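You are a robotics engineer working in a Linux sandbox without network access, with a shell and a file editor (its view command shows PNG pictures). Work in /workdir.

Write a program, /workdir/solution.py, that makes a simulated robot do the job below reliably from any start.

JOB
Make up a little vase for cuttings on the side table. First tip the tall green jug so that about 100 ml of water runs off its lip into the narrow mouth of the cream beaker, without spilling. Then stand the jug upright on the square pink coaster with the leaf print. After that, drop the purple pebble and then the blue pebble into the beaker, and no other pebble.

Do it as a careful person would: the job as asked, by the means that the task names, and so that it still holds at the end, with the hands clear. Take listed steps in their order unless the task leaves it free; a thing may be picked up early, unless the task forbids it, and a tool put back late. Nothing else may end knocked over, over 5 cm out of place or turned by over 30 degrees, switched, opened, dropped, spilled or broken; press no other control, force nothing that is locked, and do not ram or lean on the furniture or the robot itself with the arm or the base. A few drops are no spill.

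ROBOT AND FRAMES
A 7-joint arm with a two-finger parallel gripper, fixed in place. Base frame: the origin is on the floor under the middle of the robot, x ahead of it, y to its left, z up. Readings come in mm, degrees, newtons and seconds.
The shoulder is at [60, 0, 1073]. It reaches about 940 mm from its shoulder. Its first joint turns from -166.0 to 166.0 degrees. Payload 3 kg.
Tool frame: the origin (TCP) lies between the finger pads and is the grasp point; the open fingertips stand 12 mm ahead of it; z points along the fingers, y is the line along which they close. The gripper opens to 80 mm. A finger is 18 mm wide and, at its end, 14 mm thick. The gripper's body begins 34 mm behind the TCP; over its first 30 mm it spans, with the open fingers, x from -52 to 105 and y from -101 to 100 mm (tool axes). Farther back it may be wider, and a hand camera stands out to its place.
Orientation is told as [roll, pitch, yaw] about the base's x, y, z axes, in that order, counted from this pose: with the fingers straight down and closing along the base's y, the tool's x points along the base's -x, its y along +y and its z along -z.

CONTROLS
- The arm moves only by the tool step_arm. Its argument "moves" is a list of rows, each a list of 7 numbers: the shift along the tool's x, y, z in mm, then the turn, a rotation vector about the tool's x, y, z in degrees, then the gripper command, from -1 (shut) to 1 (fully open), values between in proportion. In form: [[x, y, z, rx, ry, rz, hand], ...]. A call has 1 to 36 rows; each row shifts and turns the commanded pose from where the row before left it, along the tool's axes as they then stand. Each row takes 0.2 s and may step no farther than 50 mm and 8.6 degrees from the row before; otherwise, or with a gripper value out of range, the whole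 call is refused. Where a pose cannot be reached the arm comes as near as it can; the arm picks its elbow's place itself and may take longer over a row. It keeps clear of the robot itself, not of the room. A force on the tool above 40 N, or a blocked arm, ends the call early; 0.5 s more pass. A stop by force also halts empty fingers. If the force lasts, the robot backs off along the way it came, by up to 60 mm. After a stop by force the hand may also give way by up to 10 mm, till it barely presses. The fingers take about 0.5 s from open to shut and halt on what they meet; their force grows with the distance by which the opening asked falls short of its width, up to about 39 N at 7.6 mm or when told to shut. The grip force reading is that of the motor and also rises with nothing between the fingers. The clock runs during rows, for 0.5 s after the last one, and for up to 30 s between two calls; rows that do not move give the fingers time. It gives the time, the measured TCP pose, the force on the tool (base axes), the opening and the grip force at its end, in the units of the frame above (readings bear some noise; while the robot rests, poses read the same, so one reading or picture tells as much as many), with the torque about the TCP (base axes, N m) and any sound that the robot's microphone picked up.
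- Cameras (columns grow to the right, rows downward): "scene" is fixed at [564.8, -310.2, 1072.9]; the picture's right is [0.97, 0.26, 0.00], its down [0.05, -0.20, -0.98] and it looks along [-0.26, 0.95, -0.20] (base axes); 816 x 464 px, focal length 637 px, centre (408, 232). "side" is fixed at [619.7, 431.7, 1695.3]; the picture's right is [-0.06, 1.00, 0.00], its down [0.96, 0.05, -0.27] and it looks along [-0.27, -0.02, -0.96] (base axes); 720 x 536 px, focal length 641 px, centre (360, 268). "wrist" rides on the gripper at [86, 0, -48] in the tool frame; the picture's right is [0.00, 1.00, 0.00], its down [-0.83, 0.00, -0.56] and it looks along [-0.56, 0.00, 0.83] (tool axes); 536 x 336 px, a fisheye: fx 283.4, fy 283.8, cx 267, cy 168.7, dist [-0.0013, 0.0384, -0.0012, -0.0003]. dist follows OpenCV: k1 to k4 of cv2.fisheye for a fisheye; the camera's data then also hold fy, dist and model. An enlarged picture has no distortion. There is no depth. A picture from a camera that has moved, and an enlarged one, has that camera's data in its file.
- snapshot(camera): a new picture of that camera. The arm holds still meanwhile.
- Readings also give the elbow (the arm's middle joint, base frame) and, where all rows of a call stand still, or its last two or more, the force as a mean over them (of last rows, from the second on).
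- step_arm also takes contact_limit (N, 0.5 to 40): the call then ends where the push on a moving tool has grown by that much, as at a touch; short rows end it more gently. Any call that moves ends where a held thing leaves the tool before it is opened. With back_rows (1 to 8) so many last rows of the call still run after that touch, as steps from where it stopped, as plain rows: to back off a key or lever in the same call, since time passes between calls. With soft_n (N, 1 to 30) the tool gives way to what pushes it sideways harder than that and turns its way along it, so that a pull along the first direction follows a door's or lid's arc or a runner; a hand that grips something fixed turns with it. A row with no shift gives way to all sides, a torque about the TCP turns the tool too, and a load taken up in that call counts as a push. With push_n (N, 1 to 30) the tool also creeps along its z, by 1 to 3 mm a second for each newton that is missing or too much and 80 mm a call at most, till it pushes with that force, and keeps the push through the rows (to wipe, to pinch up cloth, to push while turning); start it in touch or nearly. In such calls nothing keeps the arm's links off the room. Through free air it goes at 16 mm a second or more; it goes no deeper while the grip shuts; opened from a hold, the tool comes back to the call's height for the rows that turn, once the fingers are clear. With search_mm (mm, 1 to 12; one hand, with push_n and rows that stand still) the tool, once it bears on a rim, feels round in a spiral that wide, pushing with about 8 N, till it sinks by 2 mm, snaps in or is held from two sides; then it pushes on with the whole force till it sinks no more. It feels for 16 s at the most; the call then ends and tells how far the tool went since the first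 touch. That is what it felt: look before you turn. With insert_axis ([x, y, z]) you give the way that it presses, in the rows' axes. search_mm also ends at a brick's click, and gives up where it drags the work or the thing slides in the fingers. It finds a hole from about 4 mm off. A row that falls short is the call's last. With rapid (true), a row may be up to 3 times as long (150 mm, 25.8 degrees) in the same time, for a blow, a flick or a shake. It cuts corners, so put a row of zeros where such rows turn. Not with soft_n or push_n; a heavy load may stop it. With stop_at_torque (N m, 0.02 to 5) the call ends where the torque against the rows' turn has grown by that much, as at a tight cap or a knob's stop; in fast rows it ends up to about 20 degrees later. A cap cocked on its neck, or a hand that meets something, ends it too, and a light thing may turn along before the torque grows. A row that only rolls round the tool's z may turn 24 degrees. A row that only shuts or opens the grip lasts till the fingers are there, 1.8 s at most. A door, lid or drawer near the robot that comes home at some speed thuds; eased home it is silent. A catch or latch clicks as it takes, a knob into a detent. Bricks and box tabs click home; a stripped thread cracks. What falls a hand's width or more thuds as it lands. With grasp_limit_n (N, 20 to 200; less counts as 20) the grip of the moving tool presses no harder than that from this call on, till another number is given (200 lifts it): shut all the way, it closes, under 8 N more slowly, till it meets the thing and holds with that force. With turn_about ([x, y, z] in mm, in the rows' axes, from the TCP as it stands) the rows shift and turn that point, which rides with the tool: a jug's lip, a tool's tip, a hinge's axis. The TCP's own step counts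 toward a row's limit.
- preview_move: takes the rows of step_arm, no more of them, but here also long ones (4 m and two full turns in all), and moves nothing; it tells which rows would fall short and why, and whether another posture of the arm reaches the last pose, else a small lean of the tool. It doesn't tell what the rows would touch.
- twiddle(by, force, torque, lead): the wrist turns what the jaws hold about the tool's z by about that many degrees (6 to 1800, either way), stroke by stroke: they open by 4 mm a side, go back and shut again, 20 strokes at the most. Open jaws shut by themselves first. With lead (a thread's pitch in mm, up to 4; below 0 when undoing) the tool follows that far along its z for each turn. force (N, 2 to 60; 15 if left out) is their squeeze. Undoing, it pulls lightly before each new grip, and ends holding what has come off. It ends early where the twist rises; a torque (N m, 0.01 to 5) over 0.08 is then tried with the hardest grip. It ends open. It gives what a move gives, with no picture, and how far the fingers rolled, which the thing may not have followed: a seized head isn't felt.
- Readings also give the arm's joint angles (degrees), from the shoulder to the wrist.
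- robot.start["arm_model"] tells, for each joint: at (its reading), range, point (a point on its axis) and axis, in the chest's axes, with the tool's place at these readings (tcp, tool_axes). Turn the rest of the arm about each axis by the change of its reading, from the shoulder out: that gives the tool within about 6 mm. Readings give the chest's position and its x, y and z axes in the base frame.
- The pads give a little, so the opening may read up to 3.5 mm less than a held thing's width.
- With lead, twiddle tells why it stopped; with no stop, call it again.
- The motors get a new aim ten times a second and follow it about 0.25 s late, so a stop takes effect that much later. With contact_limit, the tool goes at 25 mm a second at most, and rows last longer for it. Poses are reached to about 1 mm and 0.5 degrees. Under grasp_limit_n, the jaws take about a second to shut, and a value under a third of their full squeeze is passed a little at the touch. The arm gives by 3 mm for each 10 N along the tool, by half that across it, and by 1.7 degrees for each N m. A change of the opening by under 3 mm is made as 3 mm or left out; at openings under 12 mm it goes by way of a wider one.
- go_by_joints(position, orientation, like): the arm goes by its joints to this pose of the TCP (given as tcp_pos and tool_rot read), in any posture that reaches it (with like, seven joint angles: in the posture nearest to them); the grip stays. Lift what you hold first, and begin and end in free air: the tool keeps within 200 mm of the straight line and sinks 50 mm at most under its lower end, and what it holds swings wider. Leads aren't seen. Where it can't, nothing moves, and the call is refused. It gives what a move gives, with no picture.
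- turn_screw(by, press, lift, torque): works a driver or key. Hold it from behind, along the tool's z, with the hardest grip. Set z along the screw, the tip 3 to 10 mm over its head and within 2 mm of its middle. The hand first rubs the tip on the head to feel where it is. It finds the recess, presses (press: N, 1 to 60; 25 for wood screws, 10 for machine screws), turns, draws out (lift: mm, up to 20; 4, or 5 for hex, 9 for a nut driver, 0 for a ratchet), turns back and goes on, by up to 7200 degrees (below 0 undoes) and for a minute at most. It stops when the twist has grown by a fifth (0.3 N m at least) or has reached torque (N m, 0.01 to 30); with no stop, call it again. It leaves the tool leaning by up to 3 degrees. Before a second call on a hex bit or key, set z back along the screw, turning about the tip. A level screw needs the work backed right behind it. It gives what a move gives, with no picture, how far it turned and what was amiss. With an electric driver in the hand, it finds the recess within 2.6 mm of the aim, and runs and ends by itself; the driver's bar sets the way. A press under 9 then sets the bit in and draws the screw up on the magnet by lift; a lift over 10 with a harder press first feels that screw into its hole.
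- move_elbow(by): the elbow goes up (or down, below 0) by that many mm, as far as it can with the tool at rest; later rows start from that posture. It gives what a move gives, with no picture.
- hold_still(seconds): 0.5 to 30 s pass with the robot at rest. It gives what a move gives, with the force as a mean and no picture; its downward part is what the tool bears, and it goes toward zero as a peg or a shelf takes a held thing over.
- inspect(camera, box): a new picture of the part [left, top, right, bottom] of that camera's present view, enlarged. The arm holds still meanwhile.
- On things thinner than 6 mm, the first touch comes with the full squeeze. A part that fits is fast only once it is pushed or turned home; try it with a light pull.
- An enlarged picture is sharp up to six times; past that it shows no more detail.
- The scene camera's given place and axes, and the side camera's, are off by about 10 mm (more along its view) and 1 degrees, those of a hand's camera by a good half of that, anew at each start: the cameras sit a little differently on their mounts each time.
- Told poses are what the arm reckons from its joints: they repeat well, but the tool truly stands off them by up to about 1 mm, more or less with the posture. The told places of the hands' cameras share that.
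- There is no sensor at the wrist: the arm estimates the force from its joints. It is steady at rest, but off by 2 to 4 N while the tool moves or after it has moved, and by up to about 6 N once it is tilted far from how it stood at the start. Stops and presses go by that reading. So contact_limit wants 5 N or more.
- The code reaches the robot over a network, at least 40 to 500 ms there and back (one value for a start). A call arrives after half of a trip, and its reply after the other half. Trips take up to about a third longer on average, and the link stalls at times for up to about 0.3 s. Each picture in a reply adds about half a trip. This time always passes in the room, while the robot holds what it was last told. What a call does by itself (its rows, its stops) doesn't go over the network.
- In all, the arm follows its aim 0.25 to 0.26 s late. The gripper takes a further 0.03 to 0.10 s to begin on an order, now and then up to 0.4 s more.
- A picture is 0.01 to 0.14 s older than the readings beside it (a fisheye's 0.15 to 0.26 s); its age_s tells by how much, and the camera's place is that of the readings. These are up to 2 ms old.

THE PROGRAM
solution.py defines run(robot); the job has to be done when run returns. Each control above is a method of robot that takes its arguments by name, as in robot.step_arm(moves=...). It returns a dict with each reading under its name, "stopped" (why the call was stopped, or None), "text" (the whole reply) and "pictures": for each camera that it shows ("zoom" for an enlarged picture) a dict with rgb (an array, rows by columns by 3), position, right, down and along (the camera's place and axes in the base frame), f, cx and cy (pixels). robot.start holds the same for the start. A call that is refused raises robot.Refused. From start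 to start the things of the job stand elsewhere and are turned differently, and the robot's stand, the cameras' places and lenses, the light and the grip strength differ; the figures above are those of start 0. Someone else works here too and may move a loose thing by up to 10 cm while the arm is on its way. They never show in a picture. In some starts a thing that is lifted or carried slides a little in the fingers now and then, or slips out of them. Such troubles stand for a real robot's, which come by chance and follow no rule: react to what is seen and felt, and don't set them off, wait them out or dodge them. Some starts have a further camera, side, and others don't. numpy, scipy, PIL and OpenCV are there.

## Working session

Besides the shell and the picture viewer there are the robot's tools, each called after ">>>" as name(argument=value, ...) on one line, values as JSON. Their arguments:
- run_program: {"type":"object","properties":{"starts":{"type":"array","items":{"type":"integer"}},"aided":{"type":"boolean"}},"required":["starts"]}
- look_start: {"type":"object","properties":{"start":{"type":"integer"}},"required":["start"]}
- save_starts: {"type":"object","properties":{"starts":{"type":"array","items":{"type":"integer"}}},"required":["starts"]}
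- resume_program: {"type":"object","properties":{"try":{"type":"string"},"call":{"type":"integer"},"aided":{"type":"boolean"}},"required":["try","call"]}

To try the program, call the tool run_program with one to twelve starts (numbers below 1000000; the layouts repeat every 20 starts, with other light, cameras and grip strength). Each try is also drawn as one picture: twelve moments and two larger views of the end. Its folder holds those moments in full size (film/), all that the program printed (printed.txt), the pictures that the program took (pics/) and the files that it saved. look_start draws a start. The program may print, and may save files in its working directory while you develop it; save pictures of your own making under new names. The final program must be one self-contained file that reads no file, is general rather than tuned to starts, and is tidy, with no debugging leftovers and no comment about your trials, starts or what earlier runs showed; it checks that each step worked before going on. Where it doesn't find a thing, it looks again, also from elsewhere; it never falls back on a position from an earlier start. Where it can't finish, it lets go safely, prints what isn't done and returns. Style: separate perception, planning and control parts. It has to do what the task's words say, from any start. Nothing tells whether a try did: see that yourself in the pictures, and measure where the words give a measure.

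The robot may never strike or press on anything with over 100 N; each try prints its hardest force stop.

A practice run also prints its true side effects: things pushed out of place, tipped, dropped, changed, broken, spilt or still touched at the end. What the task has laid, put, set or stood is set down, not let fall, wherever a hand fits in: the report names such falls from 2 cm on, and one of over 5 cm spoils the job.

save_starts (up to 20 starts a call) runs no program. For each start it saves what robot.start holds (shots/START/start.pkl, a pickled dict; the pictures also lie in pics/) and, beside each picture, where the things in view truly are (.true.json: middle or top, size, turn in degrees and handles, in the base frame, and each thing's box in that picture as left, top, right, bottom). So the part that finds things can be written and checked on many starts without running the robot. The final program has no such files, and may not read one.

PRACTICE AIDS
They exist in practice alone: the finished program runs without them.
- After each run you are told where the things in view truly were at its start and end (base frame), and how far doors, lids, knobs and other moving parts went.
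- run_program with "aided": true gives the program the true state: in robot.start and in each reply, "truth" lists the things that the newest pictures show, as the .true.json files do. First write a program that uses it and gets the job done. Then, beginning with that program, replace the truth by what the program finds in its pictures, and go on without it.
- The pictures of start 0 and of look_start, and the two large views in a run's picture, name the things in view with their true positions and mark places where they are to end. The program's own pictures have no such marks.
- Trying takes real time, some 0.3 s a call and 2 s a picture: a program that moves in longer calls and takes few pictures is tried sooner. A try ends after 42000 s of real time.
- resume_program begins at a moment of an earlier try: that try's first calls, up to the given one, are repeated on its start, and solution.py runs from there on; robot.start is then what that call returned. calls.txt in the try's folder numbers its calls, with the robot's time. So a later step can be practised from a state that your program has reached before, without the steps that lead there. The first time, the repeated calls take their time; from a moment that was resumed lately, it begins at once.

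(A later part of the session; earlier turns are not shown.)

View /workdir/tmp/m.png

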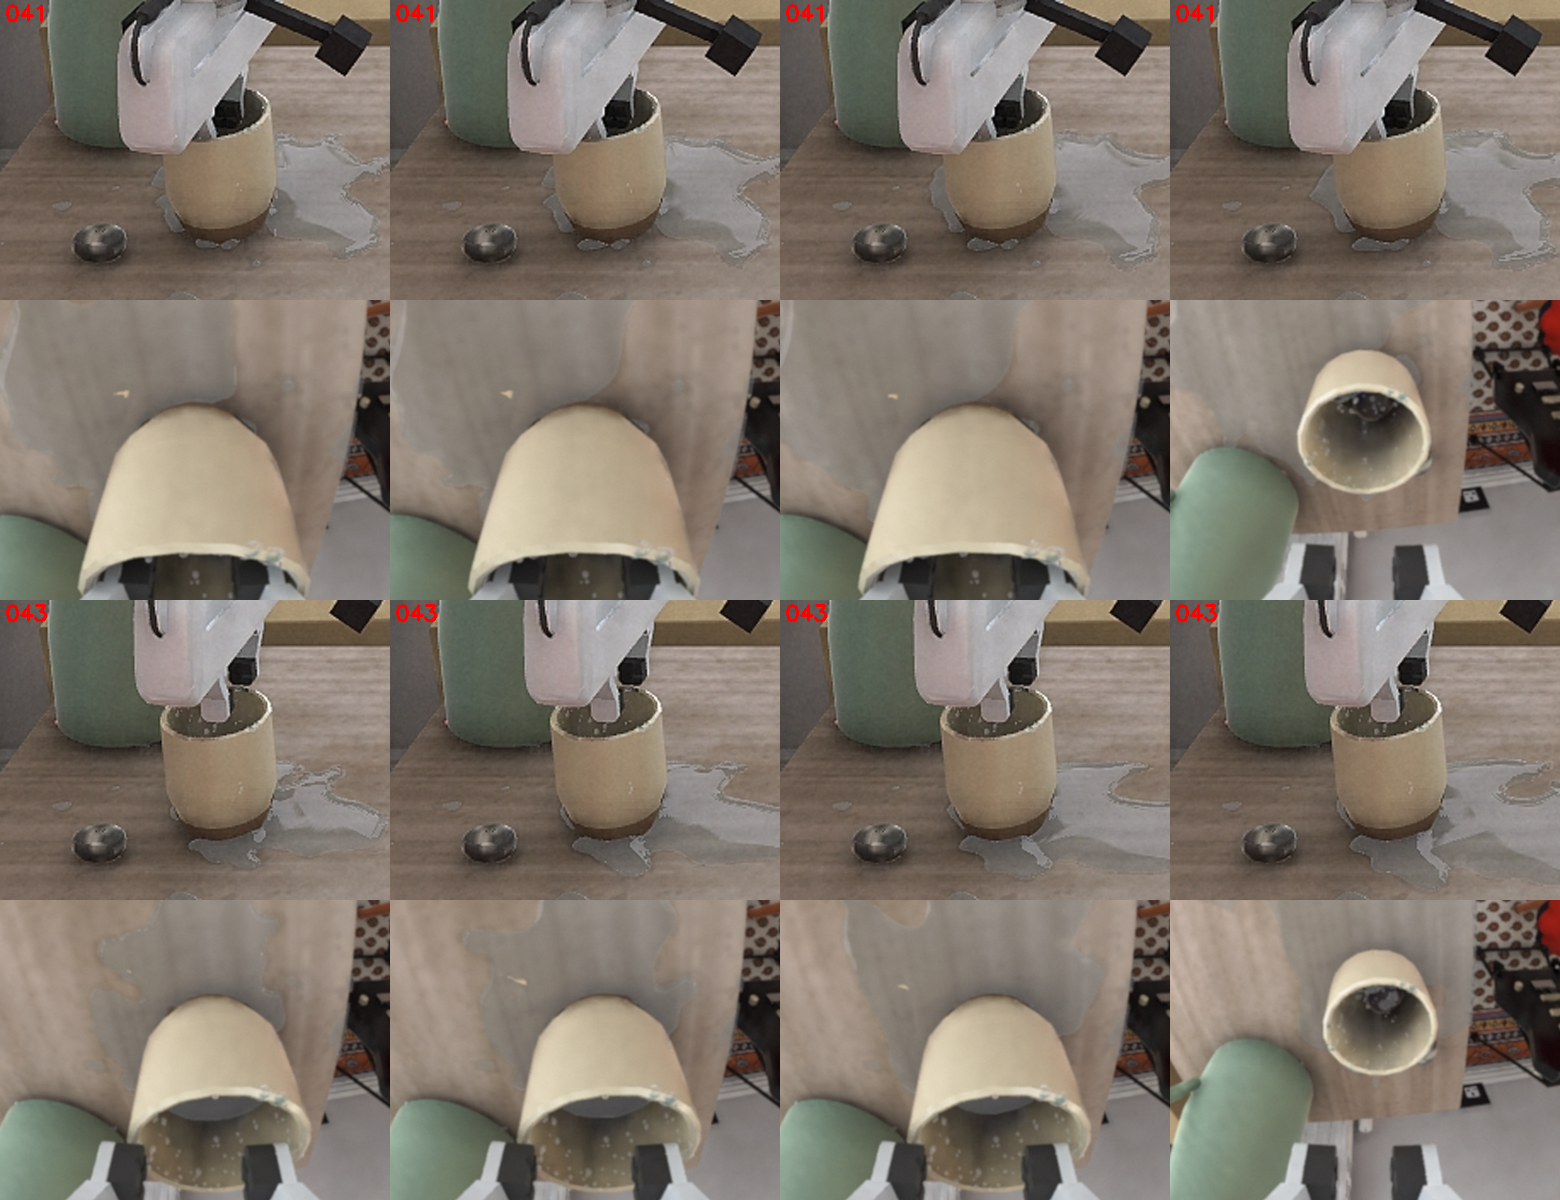

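```bash
cd /workdir; wc -l dev/parts/*.py; cat dev/parts/a_base.py
```

```text
  130 dev/parts/a_base.py
  445 dev/parts/b_perception.py
  366 dev/parts/c_planning.py
  117 dev/parts/d_control.py
  481 dev/parts/e_job.py
   45 dev/parts/z_dev.py
 1584 total
"""Pour 100 ml from the jug into the beaker, stand the jug on the coaster, drop in two pebbles.

Lengths are in mm, angles in degrees, and poses are 4 x 4 matrices in the robot's base frame.
"""
from contextlib import suppress

import cv2
import numpy as np
from scipy.ndimage import gaussian_filter1d, map_coordinates
from scipy.optimize import brentq
from scipy.spatial.transform import Rotation
from scipy.stats import trim_mean

# ---------------------------------------------------------------------------------------------
# Geometry and the shapes of the things
# ---------------------------------------------------------------------------------------------

AHEAD, LEFT, UP = np.eye(3)
TOOL_DOWN = np.diag([-1.0, 1.0, -1.0])

# The jug's frame: origin in the middle of its foot, x toward the handle. Profiles are (r, z).
JUG_WALL = np.array([[65.0, 0.5], [62.0, 80.5], [44.7, 170.2], [55.0, 230.0]])
JUG_INSIDE = np.array([[62.4, 3.0], [59.5, 80.5], [42.2, 170.2], [52.5, 230.0]])
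JUG_HANDLE = np.array([[70, 197], [96, 191], [105, 183], [111.5, 173], [109, 156], [98, 135], [81, 97]])
HANDLE_RADIUS = 6.3
HANDLE_SLOPE = -27.0
HANDLE_GRIP = np.array([91.1, 0.0, 179.4])
JUG_HEIGHT, JUG_RADIUS, JUG_SIDE_AREA = 230.0, 65.0, 24500.0
LIP = np.array([-55.0, 0.0, JUG_HEIGHT])
TOE = np.array([-JUG_RADIUS, 0.0, 0.0])

BEAKER_HEIGHT, BEAKER_RADIUS, BEAKER_MOUTH = 85.0, 38.0, 32.4
BEAKER_INSIDE = np.array([[24.5, 5.0], [31.0, 14.0], [33.7, 27.0], [33.4, 60.0], [32.4, 85.0]])
COASTER_HEIGHT, COASTER_SIDE = 5.0, 95.0
PEBBLE_SIZE = np.array([36.0, 27.0, 19.0])

TARGET_ML = 100.0


class Trouble(Exception):
    """A step did not work out."""


class FellShort(Trouble):
    """The arm did not get to a pose."""


def unit(v):
    return v / np.linalg.norm(v, axis=-1, keepdims=True)


def heading(degrees):
    a = np.radians(degrees)
    return np.stack([np.cos(a), np.sin(a), np.zeros_like(a)], axis=-1)


def bearing(v):
    return float(np.degrees(np.arctan2(v[1], v[0])))


def wrap(degrees):
    return (degrees + 180.0) % 360.0 - 180.0


def gap(a, b):
    """Distance between two points as seen from above."""
    return float(np.hypot(a[0] - b[0], a[1] - b[1]))


def spin(vector):
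    """Rotation matrix of a rotation vector in degrees."""
    return Rotation.from_rotvec(np.radians(vector)).as_matrix()


def spin_vector(matrix):
    return np.degrees(Rotation.from_matrix(matrix).as_rotvec())


def axes_from(z, x):
    z = unit(z)
    x = unit(x - z * (x @ z))
    return np.column_stack([x, np.cross(z, x), z])


def pose(axes, at, point=np.zeros(3)):
    """The pose with these axes that has its own `point` at the place `at`."""
    result = np.eye(4)
    result[:3, :3], result[:3, 3] = axes, at - axes @ point
    return result


def standing(at, yaw):
    return pose(spin(UP * yaw), at)


def apply(transform, points):
    return points @ transform[:3, :3].T + transform[:3, 3]


def inverse(transform):
    return np.linalg.inv(transform)


def shifted(transform, by):
    return pose(transform[:3, :3], place(transform) + by)


def backed(tool, distance):
    """The tool's pose drawn back along its fingers."""
    return shifted(tool, -distance * tool[:3, 2])


def place(transform):
    return transform[:3, 3]


def yaw_of(transform):
    return bearing(transform[:3, 0])


def tilt_of(transform):
    return float(np.degrees(np.arccos(np.clip(transform[2, 2], -1, 1))))


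def volume(inside, level):
    """The ml that an upright vessel with the profile `inside` holds up to a level."""
    heights = np.linspace(inside[0, 1], level, 50)
    return float(np.pi * np.mean(np.interp(heights, inside[:, 1], inside[:, 0]) ** 2) * (level - inside[0, 1]) / 1000)
```

```bash
cd /workdir; cat dev/parts/e_job.py
```

```text
# ---------------------------------------------------------------------------------------------
# The job
# ---------------------------------------------------------------------------------------------

FIRST_PORTION_ML, ENOUGH_ML, TOO_MUCH_ML, FULL_JUG_ML = 75.0, 91.0, 125.0, 380.0
TRAVEL_HEIGHT = 290.0


class Job:
    def __init__(self, robot):
        self.arm, self.planner = Arm(robot), Planner(robot.start)
        self.eyes = Eyes(self.arm)
        self.things, self.sightings = {}, []
        self.table = self.flow = None
        self.held = None  # the jug's pose in the tool's frame while it is held
        self.pinch = self.pinch_opening = None  # where on the jug the fingers closed, and how far
        self.regrips_left = 2
        self.sideways = False  # whether the arm is in its posture for the handle

    # Getting about and looking

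    def posts(self, *left_out):
        """The obstacles on the table."""
        return [post for shape, thing in self.things.items() if shape not in (COASTER, *left_out)
                for post in (jug_posts(thing) if shape is JUG else [(beaker_post if shape is BEAKER else pebble_post)(thing)])]

    def raised(self, tool, extra=0.0):
        return shifted(tool, UP * max(0.0, self.table + TRAVEL_HEIGHT + extra - place(tool)[2]))

    def travel(self, tool, sideways=False):
        """Brings the empty hand to a pose by way of the free air above the things, changing posture if need be."""
        arm, end = self.arm, self.raised(tool)
        if not (sideways or self.sideways):
            with suppress(FellShort):
                arm.move(self.raised(arm.tool), *self.planner.route(arm.tool, end), tool)
                return
        with suppress(FellShort):
            arm.move(self.raised(arm.tool, 90))
        if not sideways:
            end = hand_down(np.r_[self.planner.within_reach(place(end), 560)[:2], self.table], yaw_of(end))
        end = self.raised(end, 90)
        arm.swing(end, self.planner.posture(end, sideways)[0])
        self.sideways = sideways
        arm.move(self.raised(tool), tool)

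    def look_down(self, spot, height, twist=None, **options):
        if twist is None:
            twist = 0.0 if self.sideways else self.planner.twist(self.arm.tool)
        self.travel(self.planner.viewpoint(np.r_[spot[:2], self.table], height, twist, **options))
        return self.eyes.look()

    def middle(self):
        return np.mean([place(thing) for thing in self.things.values()], axis=0)

    def find(self, shape, height=380.0, rises=(0.0,)):
        """Looks for a thing where it was last seen, then over the whole table from several sides."""
        near = np.r_[(place(self.things[shape]) if shape in self.things else self.middle())[:2], self.table]
        for spot, eye, twist, reach in ((near, height, None, 150), (near, 470, 110, 250), (self.middle(), 520, 0, 360),
                                        (self.middle(), 520, -120, 360)):
            view = self.look_down(spot, eye, twist)
            thing = locate(view, shape, np.r_[spot[:2], self.table], reach, rises)
            if thing is not None:
                self.things[shape] = thing
                if gap(place(thing), spot) < 50 and eye == height or shape is not JUG:
                    return view
                view = self.look_down(place(thing), height)
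                thing = locate(view, shape, place(thing), 40, rises)
                if thing is not None:
                    self.things[shape] = thing
                    return view
        raise Trouble(f"the {shape.name} is not to be seen")

    def update(self, view, shapes, reach=130):
        """Notes where these things are now, as far as the view shows them."""
        for shape in shapes:
            near, within = (place(self.things[shape]), reach) if shape in self.things else (self.middle(), 320)
            thing = locate(view, shape, np.r_[near[:2], self.table], within)
            if thing is not None:
                self.things[shape] = thing

    # Survey

    def anchor(self):
        """Roughly where the jug stands, from the scene camera or else from a look round."""
        for picture in (View(self.arm.readings["pictures"]["scene"]), None):
            spot = spot_jug(picture or self.eyes.scene())
            if spot is not None and gap(spot, self.planner.shoulder) < 1000:
                return spot
        first = self.planner.outward(place(self.arm.tool))
        for turn in range(0, -161, -32):
            at = self.planner.shoulder + heading(first + turn) * 380 + UP * 150
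            self.arm.move(*self.planner.route(self.arm.tool, hand_down(at, first + turn + 180)))
            spot = spot_jug(self.eyes.look())
            if spot is not None:
                return spot
        raise Trouble("the green jug is not to be seen")

    def sight(self, view):
        """Adds what a view shows of the jug, the beaker and the coaster to the sightings."""
        for shape in (JUG, BEAKER, COASTER):
            if shape in self.things:
                thing = locate(view, shape, place(self.things[shape]), 40, (-24, -12, 0, 12, 24))
            else:
                thing = locate(view, shape, place(self.things[JUG]), 380)
            if thing is not None:
                self.things.setdefault(shape, thing)
                self.sightings.append((view, shape, thing, shape))

    def recalibrate(self):
        """Fits the camera's mount to all sightings; gives the poses by key and whether the sightings agree."""
        self.eyes.mount, things, shares = calibrate(self.sightings)
        self.table = place(things[JUG])[2]
        for thing in self.things.values():
            thing[2, 3] = self.table
        return things, np.mean(shares) > 0.7 and np.min(shares) > 0.3

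    def survey(self):
        """Finds the things and the table's height, calibrates the hand's camera and gauges the jug's water."""
        spot = self.anchor()
        self.table = spot[2]
        self.planner.bound(spot, 200)
        self.arm.move(self.raised(self.arm.tool, 190))
        self.things[JUG] = standing(spot, 0)
        for _ in range(3):
            view = self.find(JUG, 540, range(-90, 91, 10))
            self.things = {JUG: locate(view, JUG, place(self.things[JUG]), 20, (-5, 0, 5))}
            self.table, self.sightings = place(self.things[JUG])[2], []
            self.eyes.cast = self.eyes.cast + colour_cast(view, place(self.things[JUG]))
            self.sight(view)
            if COASTER in self.things:
                self.planner.bound(place(self.things[COASTER]), 60)
            overviews = []
            for twist, slant in ((-120, 0), (-45, 220), (25, 0), (110, 0)):
                overviews.append(self.look_down(self.middle(), 460, twist, slant=slant))
                self.sight(overviews[-1])
            self.sight(self.look_down(place(self.things[JUG]), 390))
            things, agreed = self.recalibrate()
            if agreed and len(things) == 3:
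                break
        else:
            raise Trouble("the jug, the beaker and the coaster are not all to be seen")
        self.things = things
        self.planner.bound(max((place(thing) for thing in things.values()), key=lambda at: gap(at, self.planner.shoulder)), 60)
        for view in overviews:
            view.camera = self.eyes.mount.camera(view)
            self.update(view, [shape for shape in (PURPLE, BLUE, GREY) if shape not in self.things])
        self.flow = Flow(self.gauge_jug())

    def gauge_jug(self):
        """The ml in the jug; a high guess, which makes the first portions small, if they cannot be seen."""
        jug, twist = self.things[JUG], self.planner.twist(self.arm.tool)
        for turn in (twist, twist - 80, twist - 160):
            view = self.look_down(place(jug), 390, turn, slant=90, backs=(0,))
            far_wall = place(jug) + unit((place(jug) - place(view.camera)) * [1, 1, 0]) * 50 + UP * 15
            ml = jug_fill(self.eyes.zoom(view, far_wall, 55), jug)
            if ml is not None:
                return ml
        return FULL_JUG_ML

    # The jug

    def jug_in_place(self, sightings=None):
        """Checks in a new picture that the standing jug is where it was."""
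        view, jug = self.eyes.look(), self.things[JUG]
        seen, share = refine(view, JUG, jug, rise=2.0, reaches=(10, 6, 3, 3))
        if share < 0.45 or np.linalg.norm(place(seen) - place(jug)) > 7:
            raise Trouble("the jug is not where it was")
        if sightings is not None:
            sightings.append((view, seen))

    def turn_jug(self, turn):
        """Spreads the fingers in the jug's mouth and turns it where it stands."""
        arm, foot = self.arm, place(self.things[JUG])
        first = self.planner.outward(foot) + EASY_YAW - turn / 2
        arm.set_opening(MOUTH_OPENING)
        try:
            self.travel(hand_down(foot + UP * (JUG_HEIGHT + 50), first))
            self.jug_in_place()
            arm.move(hand_down(foot + UP * (JUG_HEIGHT + 18), first), speed=80)
            self.jug_in_place()
            arm.move(hand_down(foot + UP * (JUG_HEIGHT - 8), first), speed=60)
            arm.grip(FULL_OPENING, 5)
            if not 58 < arm.opening < 76:
                raise Trouble("the fingers missed the jug's mouth")
            arm.move(*(hand_down(place(arm.tool), first + turn * part) for part in (0.5, 1.0)), turn_rate=35)
        finally:
            arm.grip(MOUTH_OPENING)
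            arm.move(self.raised(arm.tool), speed=120)

    def grip_handle(self, view):
        """Closes in on the handle step by step, and pinches it; `view` shows the jug from above."""
        arm, seen = self.arm, [(view, self.things[JUG])]
        grip = self.things[JUG] @ handle_grip()
        arm.set_opening(HANDLE_OPENING)
        self.travel(shifted(backed(grip, 75), UP * 15), sideways=True)
        self.jug_in_place(seen)
        for back in (48, 24):
            arm.move(backed(grip, back), speed=70)
            self.jug_in_place(seen)
        if abs(place(self.things[JUG])[2] - self.table) < 2.5:
            key = len(self.sightings)
            self.sightings += [(view, JUG, jug, key) for view, jug in seen]
            self.things[JUG] = self.recalibrate()[0][key]
        arm.move(self.things[JUG] @ handle_grip(), speed=50, exact=True)
        self.jug_in_place()
        self.held = inverse(arm.tool) @ self.things[JUG]
        arm.grip(0, 6)
        self.check_hold()
        self.pinch, self.pinch_opening = place(inverse(self.held)), arm.opening

    def check_hold(self):
        """Checks that the jug is in the hand and notes how it sits there; gives the view."""
        view = self.eyes.look()
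        held, share = held_jug(view, self.held)
        if not 8 < self.arm.opening < 19 or share < 0.4:
            raise Trouble("the jug is not safely in the hand")
        self.held = held
        return view

    def slide(self):
        """How far the handle has slid toward the fingertips since they closed."""
        return place(inverse(self.held))[1] - self.pinch[1]

    def hold_is_poor(self):
        """Whether the handle has slid so far, or prises the fingers so far apart, that it should be taken anew."""
        sound = -5.0 < self.slide() < 2.2 and self.arm.opening < self.pinch_opening + 1.8
        return self.regrips_left > 0 and not sound

    def carry(self, *jugs, speed=60.0, turn_rate=13.0, pivot=TOE):
        """Brings the held jug gently through these poses."""
        for jug in jugs:
            self.arm.move(jug @ inverse(self.held), speed=speed, turn_rate=turn_rate, pivot=apply(self.held, pivot), ramp=3)

    def let_go(self):
        self.arm.grip(HANDLE_OPENING)
        self.held, tool = None, self.arm.tool
        self.arm.move(backed(tool, 30), shifted(backed(tool, 75), UP * 15), speed=80)

    def take_jug(self, rises=(0.0,)):
        """Turns the jug's handle within reach if need be, takes it and lifts the jug."""
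        last = None
        for _ in range(6):
            view = self.find(JUG, 400, rises)
            self.update(view, (BEAKER,))
            turn = self.planner.jug_turn(self.things[JUG], self.things[BEAKER], self.posts(JUG))
            try:
                if turn:
                    self.turn_jug(turn)
                    continue
                self.grip_handle(view)
                on_toe, *lifted = map(self.planner.clear_of_wall, lift_off(self.things[JUG]))
                self.carry(on_toe)
                self.check_hold()
            except Trouble as trouble:
                last = trouble
                if self.held is not None and self.arm.opening > 8:
                    self.carry(self.things[JUG])
                if self.sideways:
                    self.let_go()
                continue
            self.carry(*lifted)
            self.check_hold()
            return
        raise Trouble(f"the jug could not be taken: {last}")

    def carry_tilt(self):
        return min(74.0, self.flow.onset() - 7)

    def peek(self, shape, ahead, aside, toward=None):
        """Looks past the carried jug for a thing, from farther off if it is not there; gives the view."""
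        spot, tilt = place(self.things[shape]), self.carry_tilt()
        for forward, right in ((0, 0), (-70, 90), (-70, -40), (-150, 60), (0, 160)):
            bearing_now = toward if toward is not None else self.planner.peek_bearing(spot, self.held, ahead, aside, tilt)
            jug = self.planner.clear_of_wall(peeking(spot, bearing_now, ahead + forward, aside + right, tilt))
            if self.planner.room(jug @ inverse(self.held), self.table, [], jug=jug) < -5:
                continue
            self.carry(jug)
            view = self.check_hold()
            thing = locate(view, shape, spot, 150)
            if thing is not None:
                self.things[shape] = thing
                return view
        raise Trouble(f"the {shape.name} is not to be seen")

    def gauge_beaker(self):
        """Looks into the beaker past the jug; gives the ml in it and the bearing for pouring."""
        for _ in range(4):
            before = self.things[BEAKER]
            toward = self.planner.pour_bearing(before, self.held)
            view = self.peek(BEAKER, 45, 120, toward)
            beaker = self.things[BEAKER]
            if gap(place(beaker), place(before)) < 15:
                ml = beaker_fill(self.eyes.zoom(view, place(beaker) + UP * 70, 62), beaker)
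                if ml is not None:
                    return ml, toward
        raise Trouble("the water in the beaker is not to be seen")

    def pour_portion(self, wanted, toward):
        """Tips the jug once over the beaker; gives the tilts that it went through, or None if the hold is poor."""
        beaker, first = self.things[BEAKER], self.flow.onset() - 2.5
        roll = np.clip(2.5 + 1.5 * self.slide(), -2, 7)
        ready = pouring(beaker, toward, self.carry_tilt(), roll)
        above = shifted(ready, UP * 60)
        try:
            for jug, speed, turn_rate in ((above, 60, 13), (ready, 60, 13), (pouring(beaker, toward, first, roll), 30, 7)):
                self.carry(jug, speed=speed, turn_rate=turn_rate, pivot=LIP)
                self.check_hold()
                if self.hold_is_poor():
                    return None
            tilts = self.flow.portion(first, wanted)
            self.arm.follow([pouring(beaker, toward, tilt, roll) @ inverse(self.held) for tilt in tilts])
            self.check_hold()
            return np.r_[first, tilts]
        finally:
            self.carry(above, pivot=LIP)

    def regrip(self):
        """Stands the jug where it came from and takes its handle anew."""
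        self.regrips_left -= 1
        self.put_jug(place(self.things[JUG]))
        self.take_jug()

    def pour(self):
        """Pours in portions, and measures the beaker's water after each."""
        ml, toward = self.gauge_beaker()
        for _ in range(9):
            if ml >= ENOUGH_ML:
                break
            wanted = (FIRST_PORTION_ML if ml < 10 else TARGET_ML) - ml
            tilts = None if self.hold_is_poor() else self.pour_portion(wanted, toward)
            if tilts is None:
                self.regrip()
            before, (ml, toward) = ml, self.gauge_beaker()
            if tilts is not None:
                self.flow.learn(tilts, ml - before)
        print(f"The beaker holds about {ml:.0f} ml.")
        if not ENOUGH_ML <= ml <= TOO_MUCH_ML:
            raise Trouble(f"the beaker holds {ml:.0f} ml")

    def put_jug(self, spot):
        """Stands the carried jug on a spot and lets go of it."""
        wanted_later = [place(self.things[shape]) for shape in (PURPLE, BLUE, BEAKER) if shape in self.things]
        handle, _ = self.planner.best_handle(spot, self.posts(JUG), range(150, 245, 15), 190, wanted_later)
        poses = [self.planner.clear_of_wall(jug) for jug in set_down(spot, handle)]
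        self.carry(poses[0])
        self.check_hold()
        self.carry(*poses[1:3])
        self.check_hold()
        self.carry(*poses[3:], speed=30, turn_rate=8)
        self.things[JUG] = standing(spot, handle)
        self.let_go()

    def stand_jug(self):
        """Stands the jug on the coaster, and checks that it is upright and covers it."""
        for _ in range(3):
            if self.held is None:
                self.take_jug(rises=(0.0, COASTER_HEIGHT))
            self.peek(COASTER, -60, 200)
            coaster = place(self.things[COASTER])
            self.planner.limit = max(self.planner.limit, gap(coaster, self.planner.shoulder) + 60)
            self.put_jug(coaster + UP * COASTER_HEIGHT)
            view = self.look_down(coaster, 520, 110, backs=(170, 230, 290))
            jug, share = refine(view, JUG, self.things[JUG], reaches=(10, 6, 3))
            uncovered = np.nansum(view.at(COASTER.mask(view), level_grid(coaster, 180)) > 0.9) * MAP_STEP ** 2
            self.stand_dbg = share, gap(place(jug), coaster), uncovered
            if share > 0.5 and gap(place(jug), coaster) < 15 and uncovered < 800:
                self.things[JUG] = jug
                return
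            self.update(view, (COASTER,))
        raise Trouble("the jug does not stand on the coaster")

    # The pebbles

    def take_pebble(self, shape):
        """Picks a pebble up."""
        arm = self.arm
        arm.set_opening(PEBBLE_OPENING)
        view = self.find(shape)
        self.update(view, [other for other in (BEAKER, PURPLE, BLUE, GREY) if other in self.things and other is not shape])
        pebble = self.things[shape]
        grip = self.planner.pebble_grip(pebble, self.posts(shape))
        self.travel(backed(grip, 90))
        try:
            seen = self.pebble_in_place(shape, self.eyes.look())
            grip = shifted(grip, seen - place(pebble))
            arm.move(backed(grip, 30), speed=90)
            self.pebble_in_place(shape, self.eyes.look())
            arm.move(grip, speed=25, exact=True, contact_limit=15)
            arm.grip(0, 5)
        finally:
            arm.move(backed(grip, 45), speed=90)
        self.check_pebble(shape)

    def pebble_in_place(self, shape, view):
        """Checks that a pebble lies where it was; gives its place."""
        seen, share = refine(view, shape, self.things[shape], reaches=(10, 6, 4))
        if share < 0.4 or gap(place(seen), place(self.things[shape])) > 7:
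            raise Trouble(f"the {shape.name} is not where it was")
        return place(seen)

    def check_pebble(self, shape):
        if not 15 < self.arm.opening < 40:
            raise Trouble(f"the {shape.name} is not in the hand")

    def release_pebble(self, shape):
        """Carries the pebble over the beaker's mouth and lets it fall."""
        arm, posts = self.arm, self.posts(shape, BEAKER)
        for _ in range(4):
            beaker = self.things[BEAKER]
            drop = self.planner.pebble_drop(beaker, arm.tool, posts)
            arm.move(*self.planner.crossing(arm.tool, shifted(drop, UP * 38), self.table, posts), speed=120)
            self.update(self.eyes.look(), (BEAKER,))
            if gap(place(self.things[BEAKER]), place(beaker)) > 12:
                continue
            arm.move(shifted(drop, place(self.things[BEAKER]) - place(beaker)), speed=60)
            below, score = search(self.eyes.look(), BEAKER, place(self.things[BEAKER]), 10)
            self.check_pebble(shape)
            if score > 0.3 and gap(place(below), place(arm.tool)) < 6:
                arm.grip(arm.opening + 10)
                return
        raise Trouble("the hand is not over the beaker")

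    def put_pebble_back(self, shape):
        """Lays a pebble that is still in the hand where it came from."""
        if self.arm.command < -0.9 and self.arm.opening > 15:
            posts = self.posts(shape)
            grip = self.planner.pebble_grip(self.things[shape], posts)
            self.arm.move(*self.planner.crossing(self.arm.tool, backed(grip, 45), self.table, posts), backed(grip, 3), speed=90)
            self.arm.grip(PEBBLE_OPENING)
            self.arm.move(backed(grip, 45))

    def drop_pebble(self, shape):
        """Drops a pebble into the beaker, and checks that it does not lie on the table."""
        last = None
        for _ in range(8):
            try:
                self.take_pebble(shape)
                self.release_pebble(shape)
            except Trouble as trouble:
                last = trouble
                self.put_pebble_back(shape)
                continue
            beaker = place(self.things[BEAKER])
            view = self.look_down(beaker, 420)
            stray = locate(view, shape, beaker, 300)
            if stray is None or gap(place(stray), beaker) < BEAKER_RADIUS:
                del self.things[shape]
                return
            self.things[shape], last = stray, "it fell beside the beaker"
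        raise Trouble(last)

    def withdraw(self):
        """Sets the jug down if it is still held, and takes the hand clear of the things."""
        if self.held is not None:
            if self.arm.opening > 3:
                self.put_jug(place(self.things[JUG]))
            else:
                self.arm.grip(HANDLE_OPENING)
        if self.table is not None:
            self.arm.move(self.raised(self.arm.tool))


def run(robot):
    job = Job(robot)
    steps = [("find the things", job.survey),
             ("take the jug", job.take_jug),
             ("pour about 100 ml into the beaker", job.pour),
             ("stand the jug on the coaster", job.stand_jug),
             ("drop the purple pebble into the beaker", lambda: job.drop_pebble(PURPLE)),
             ("drop the blue pebble into the beaker", lambda: job.drop_pebble(BLUE))]
    try:
        while steps:
            steps[0][1]()
            steps.pop(0)
        print("The job is done.")
    except Trouble as trouble:
        print(f"Stopped, because {trouble}. Not done: {'; '.join(name for name, _ in steps)}.")
    try:
        job.withdraw()
    except Trouble as trouble:
        print(f"The hand could not withdraw: {trouble}.")
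```

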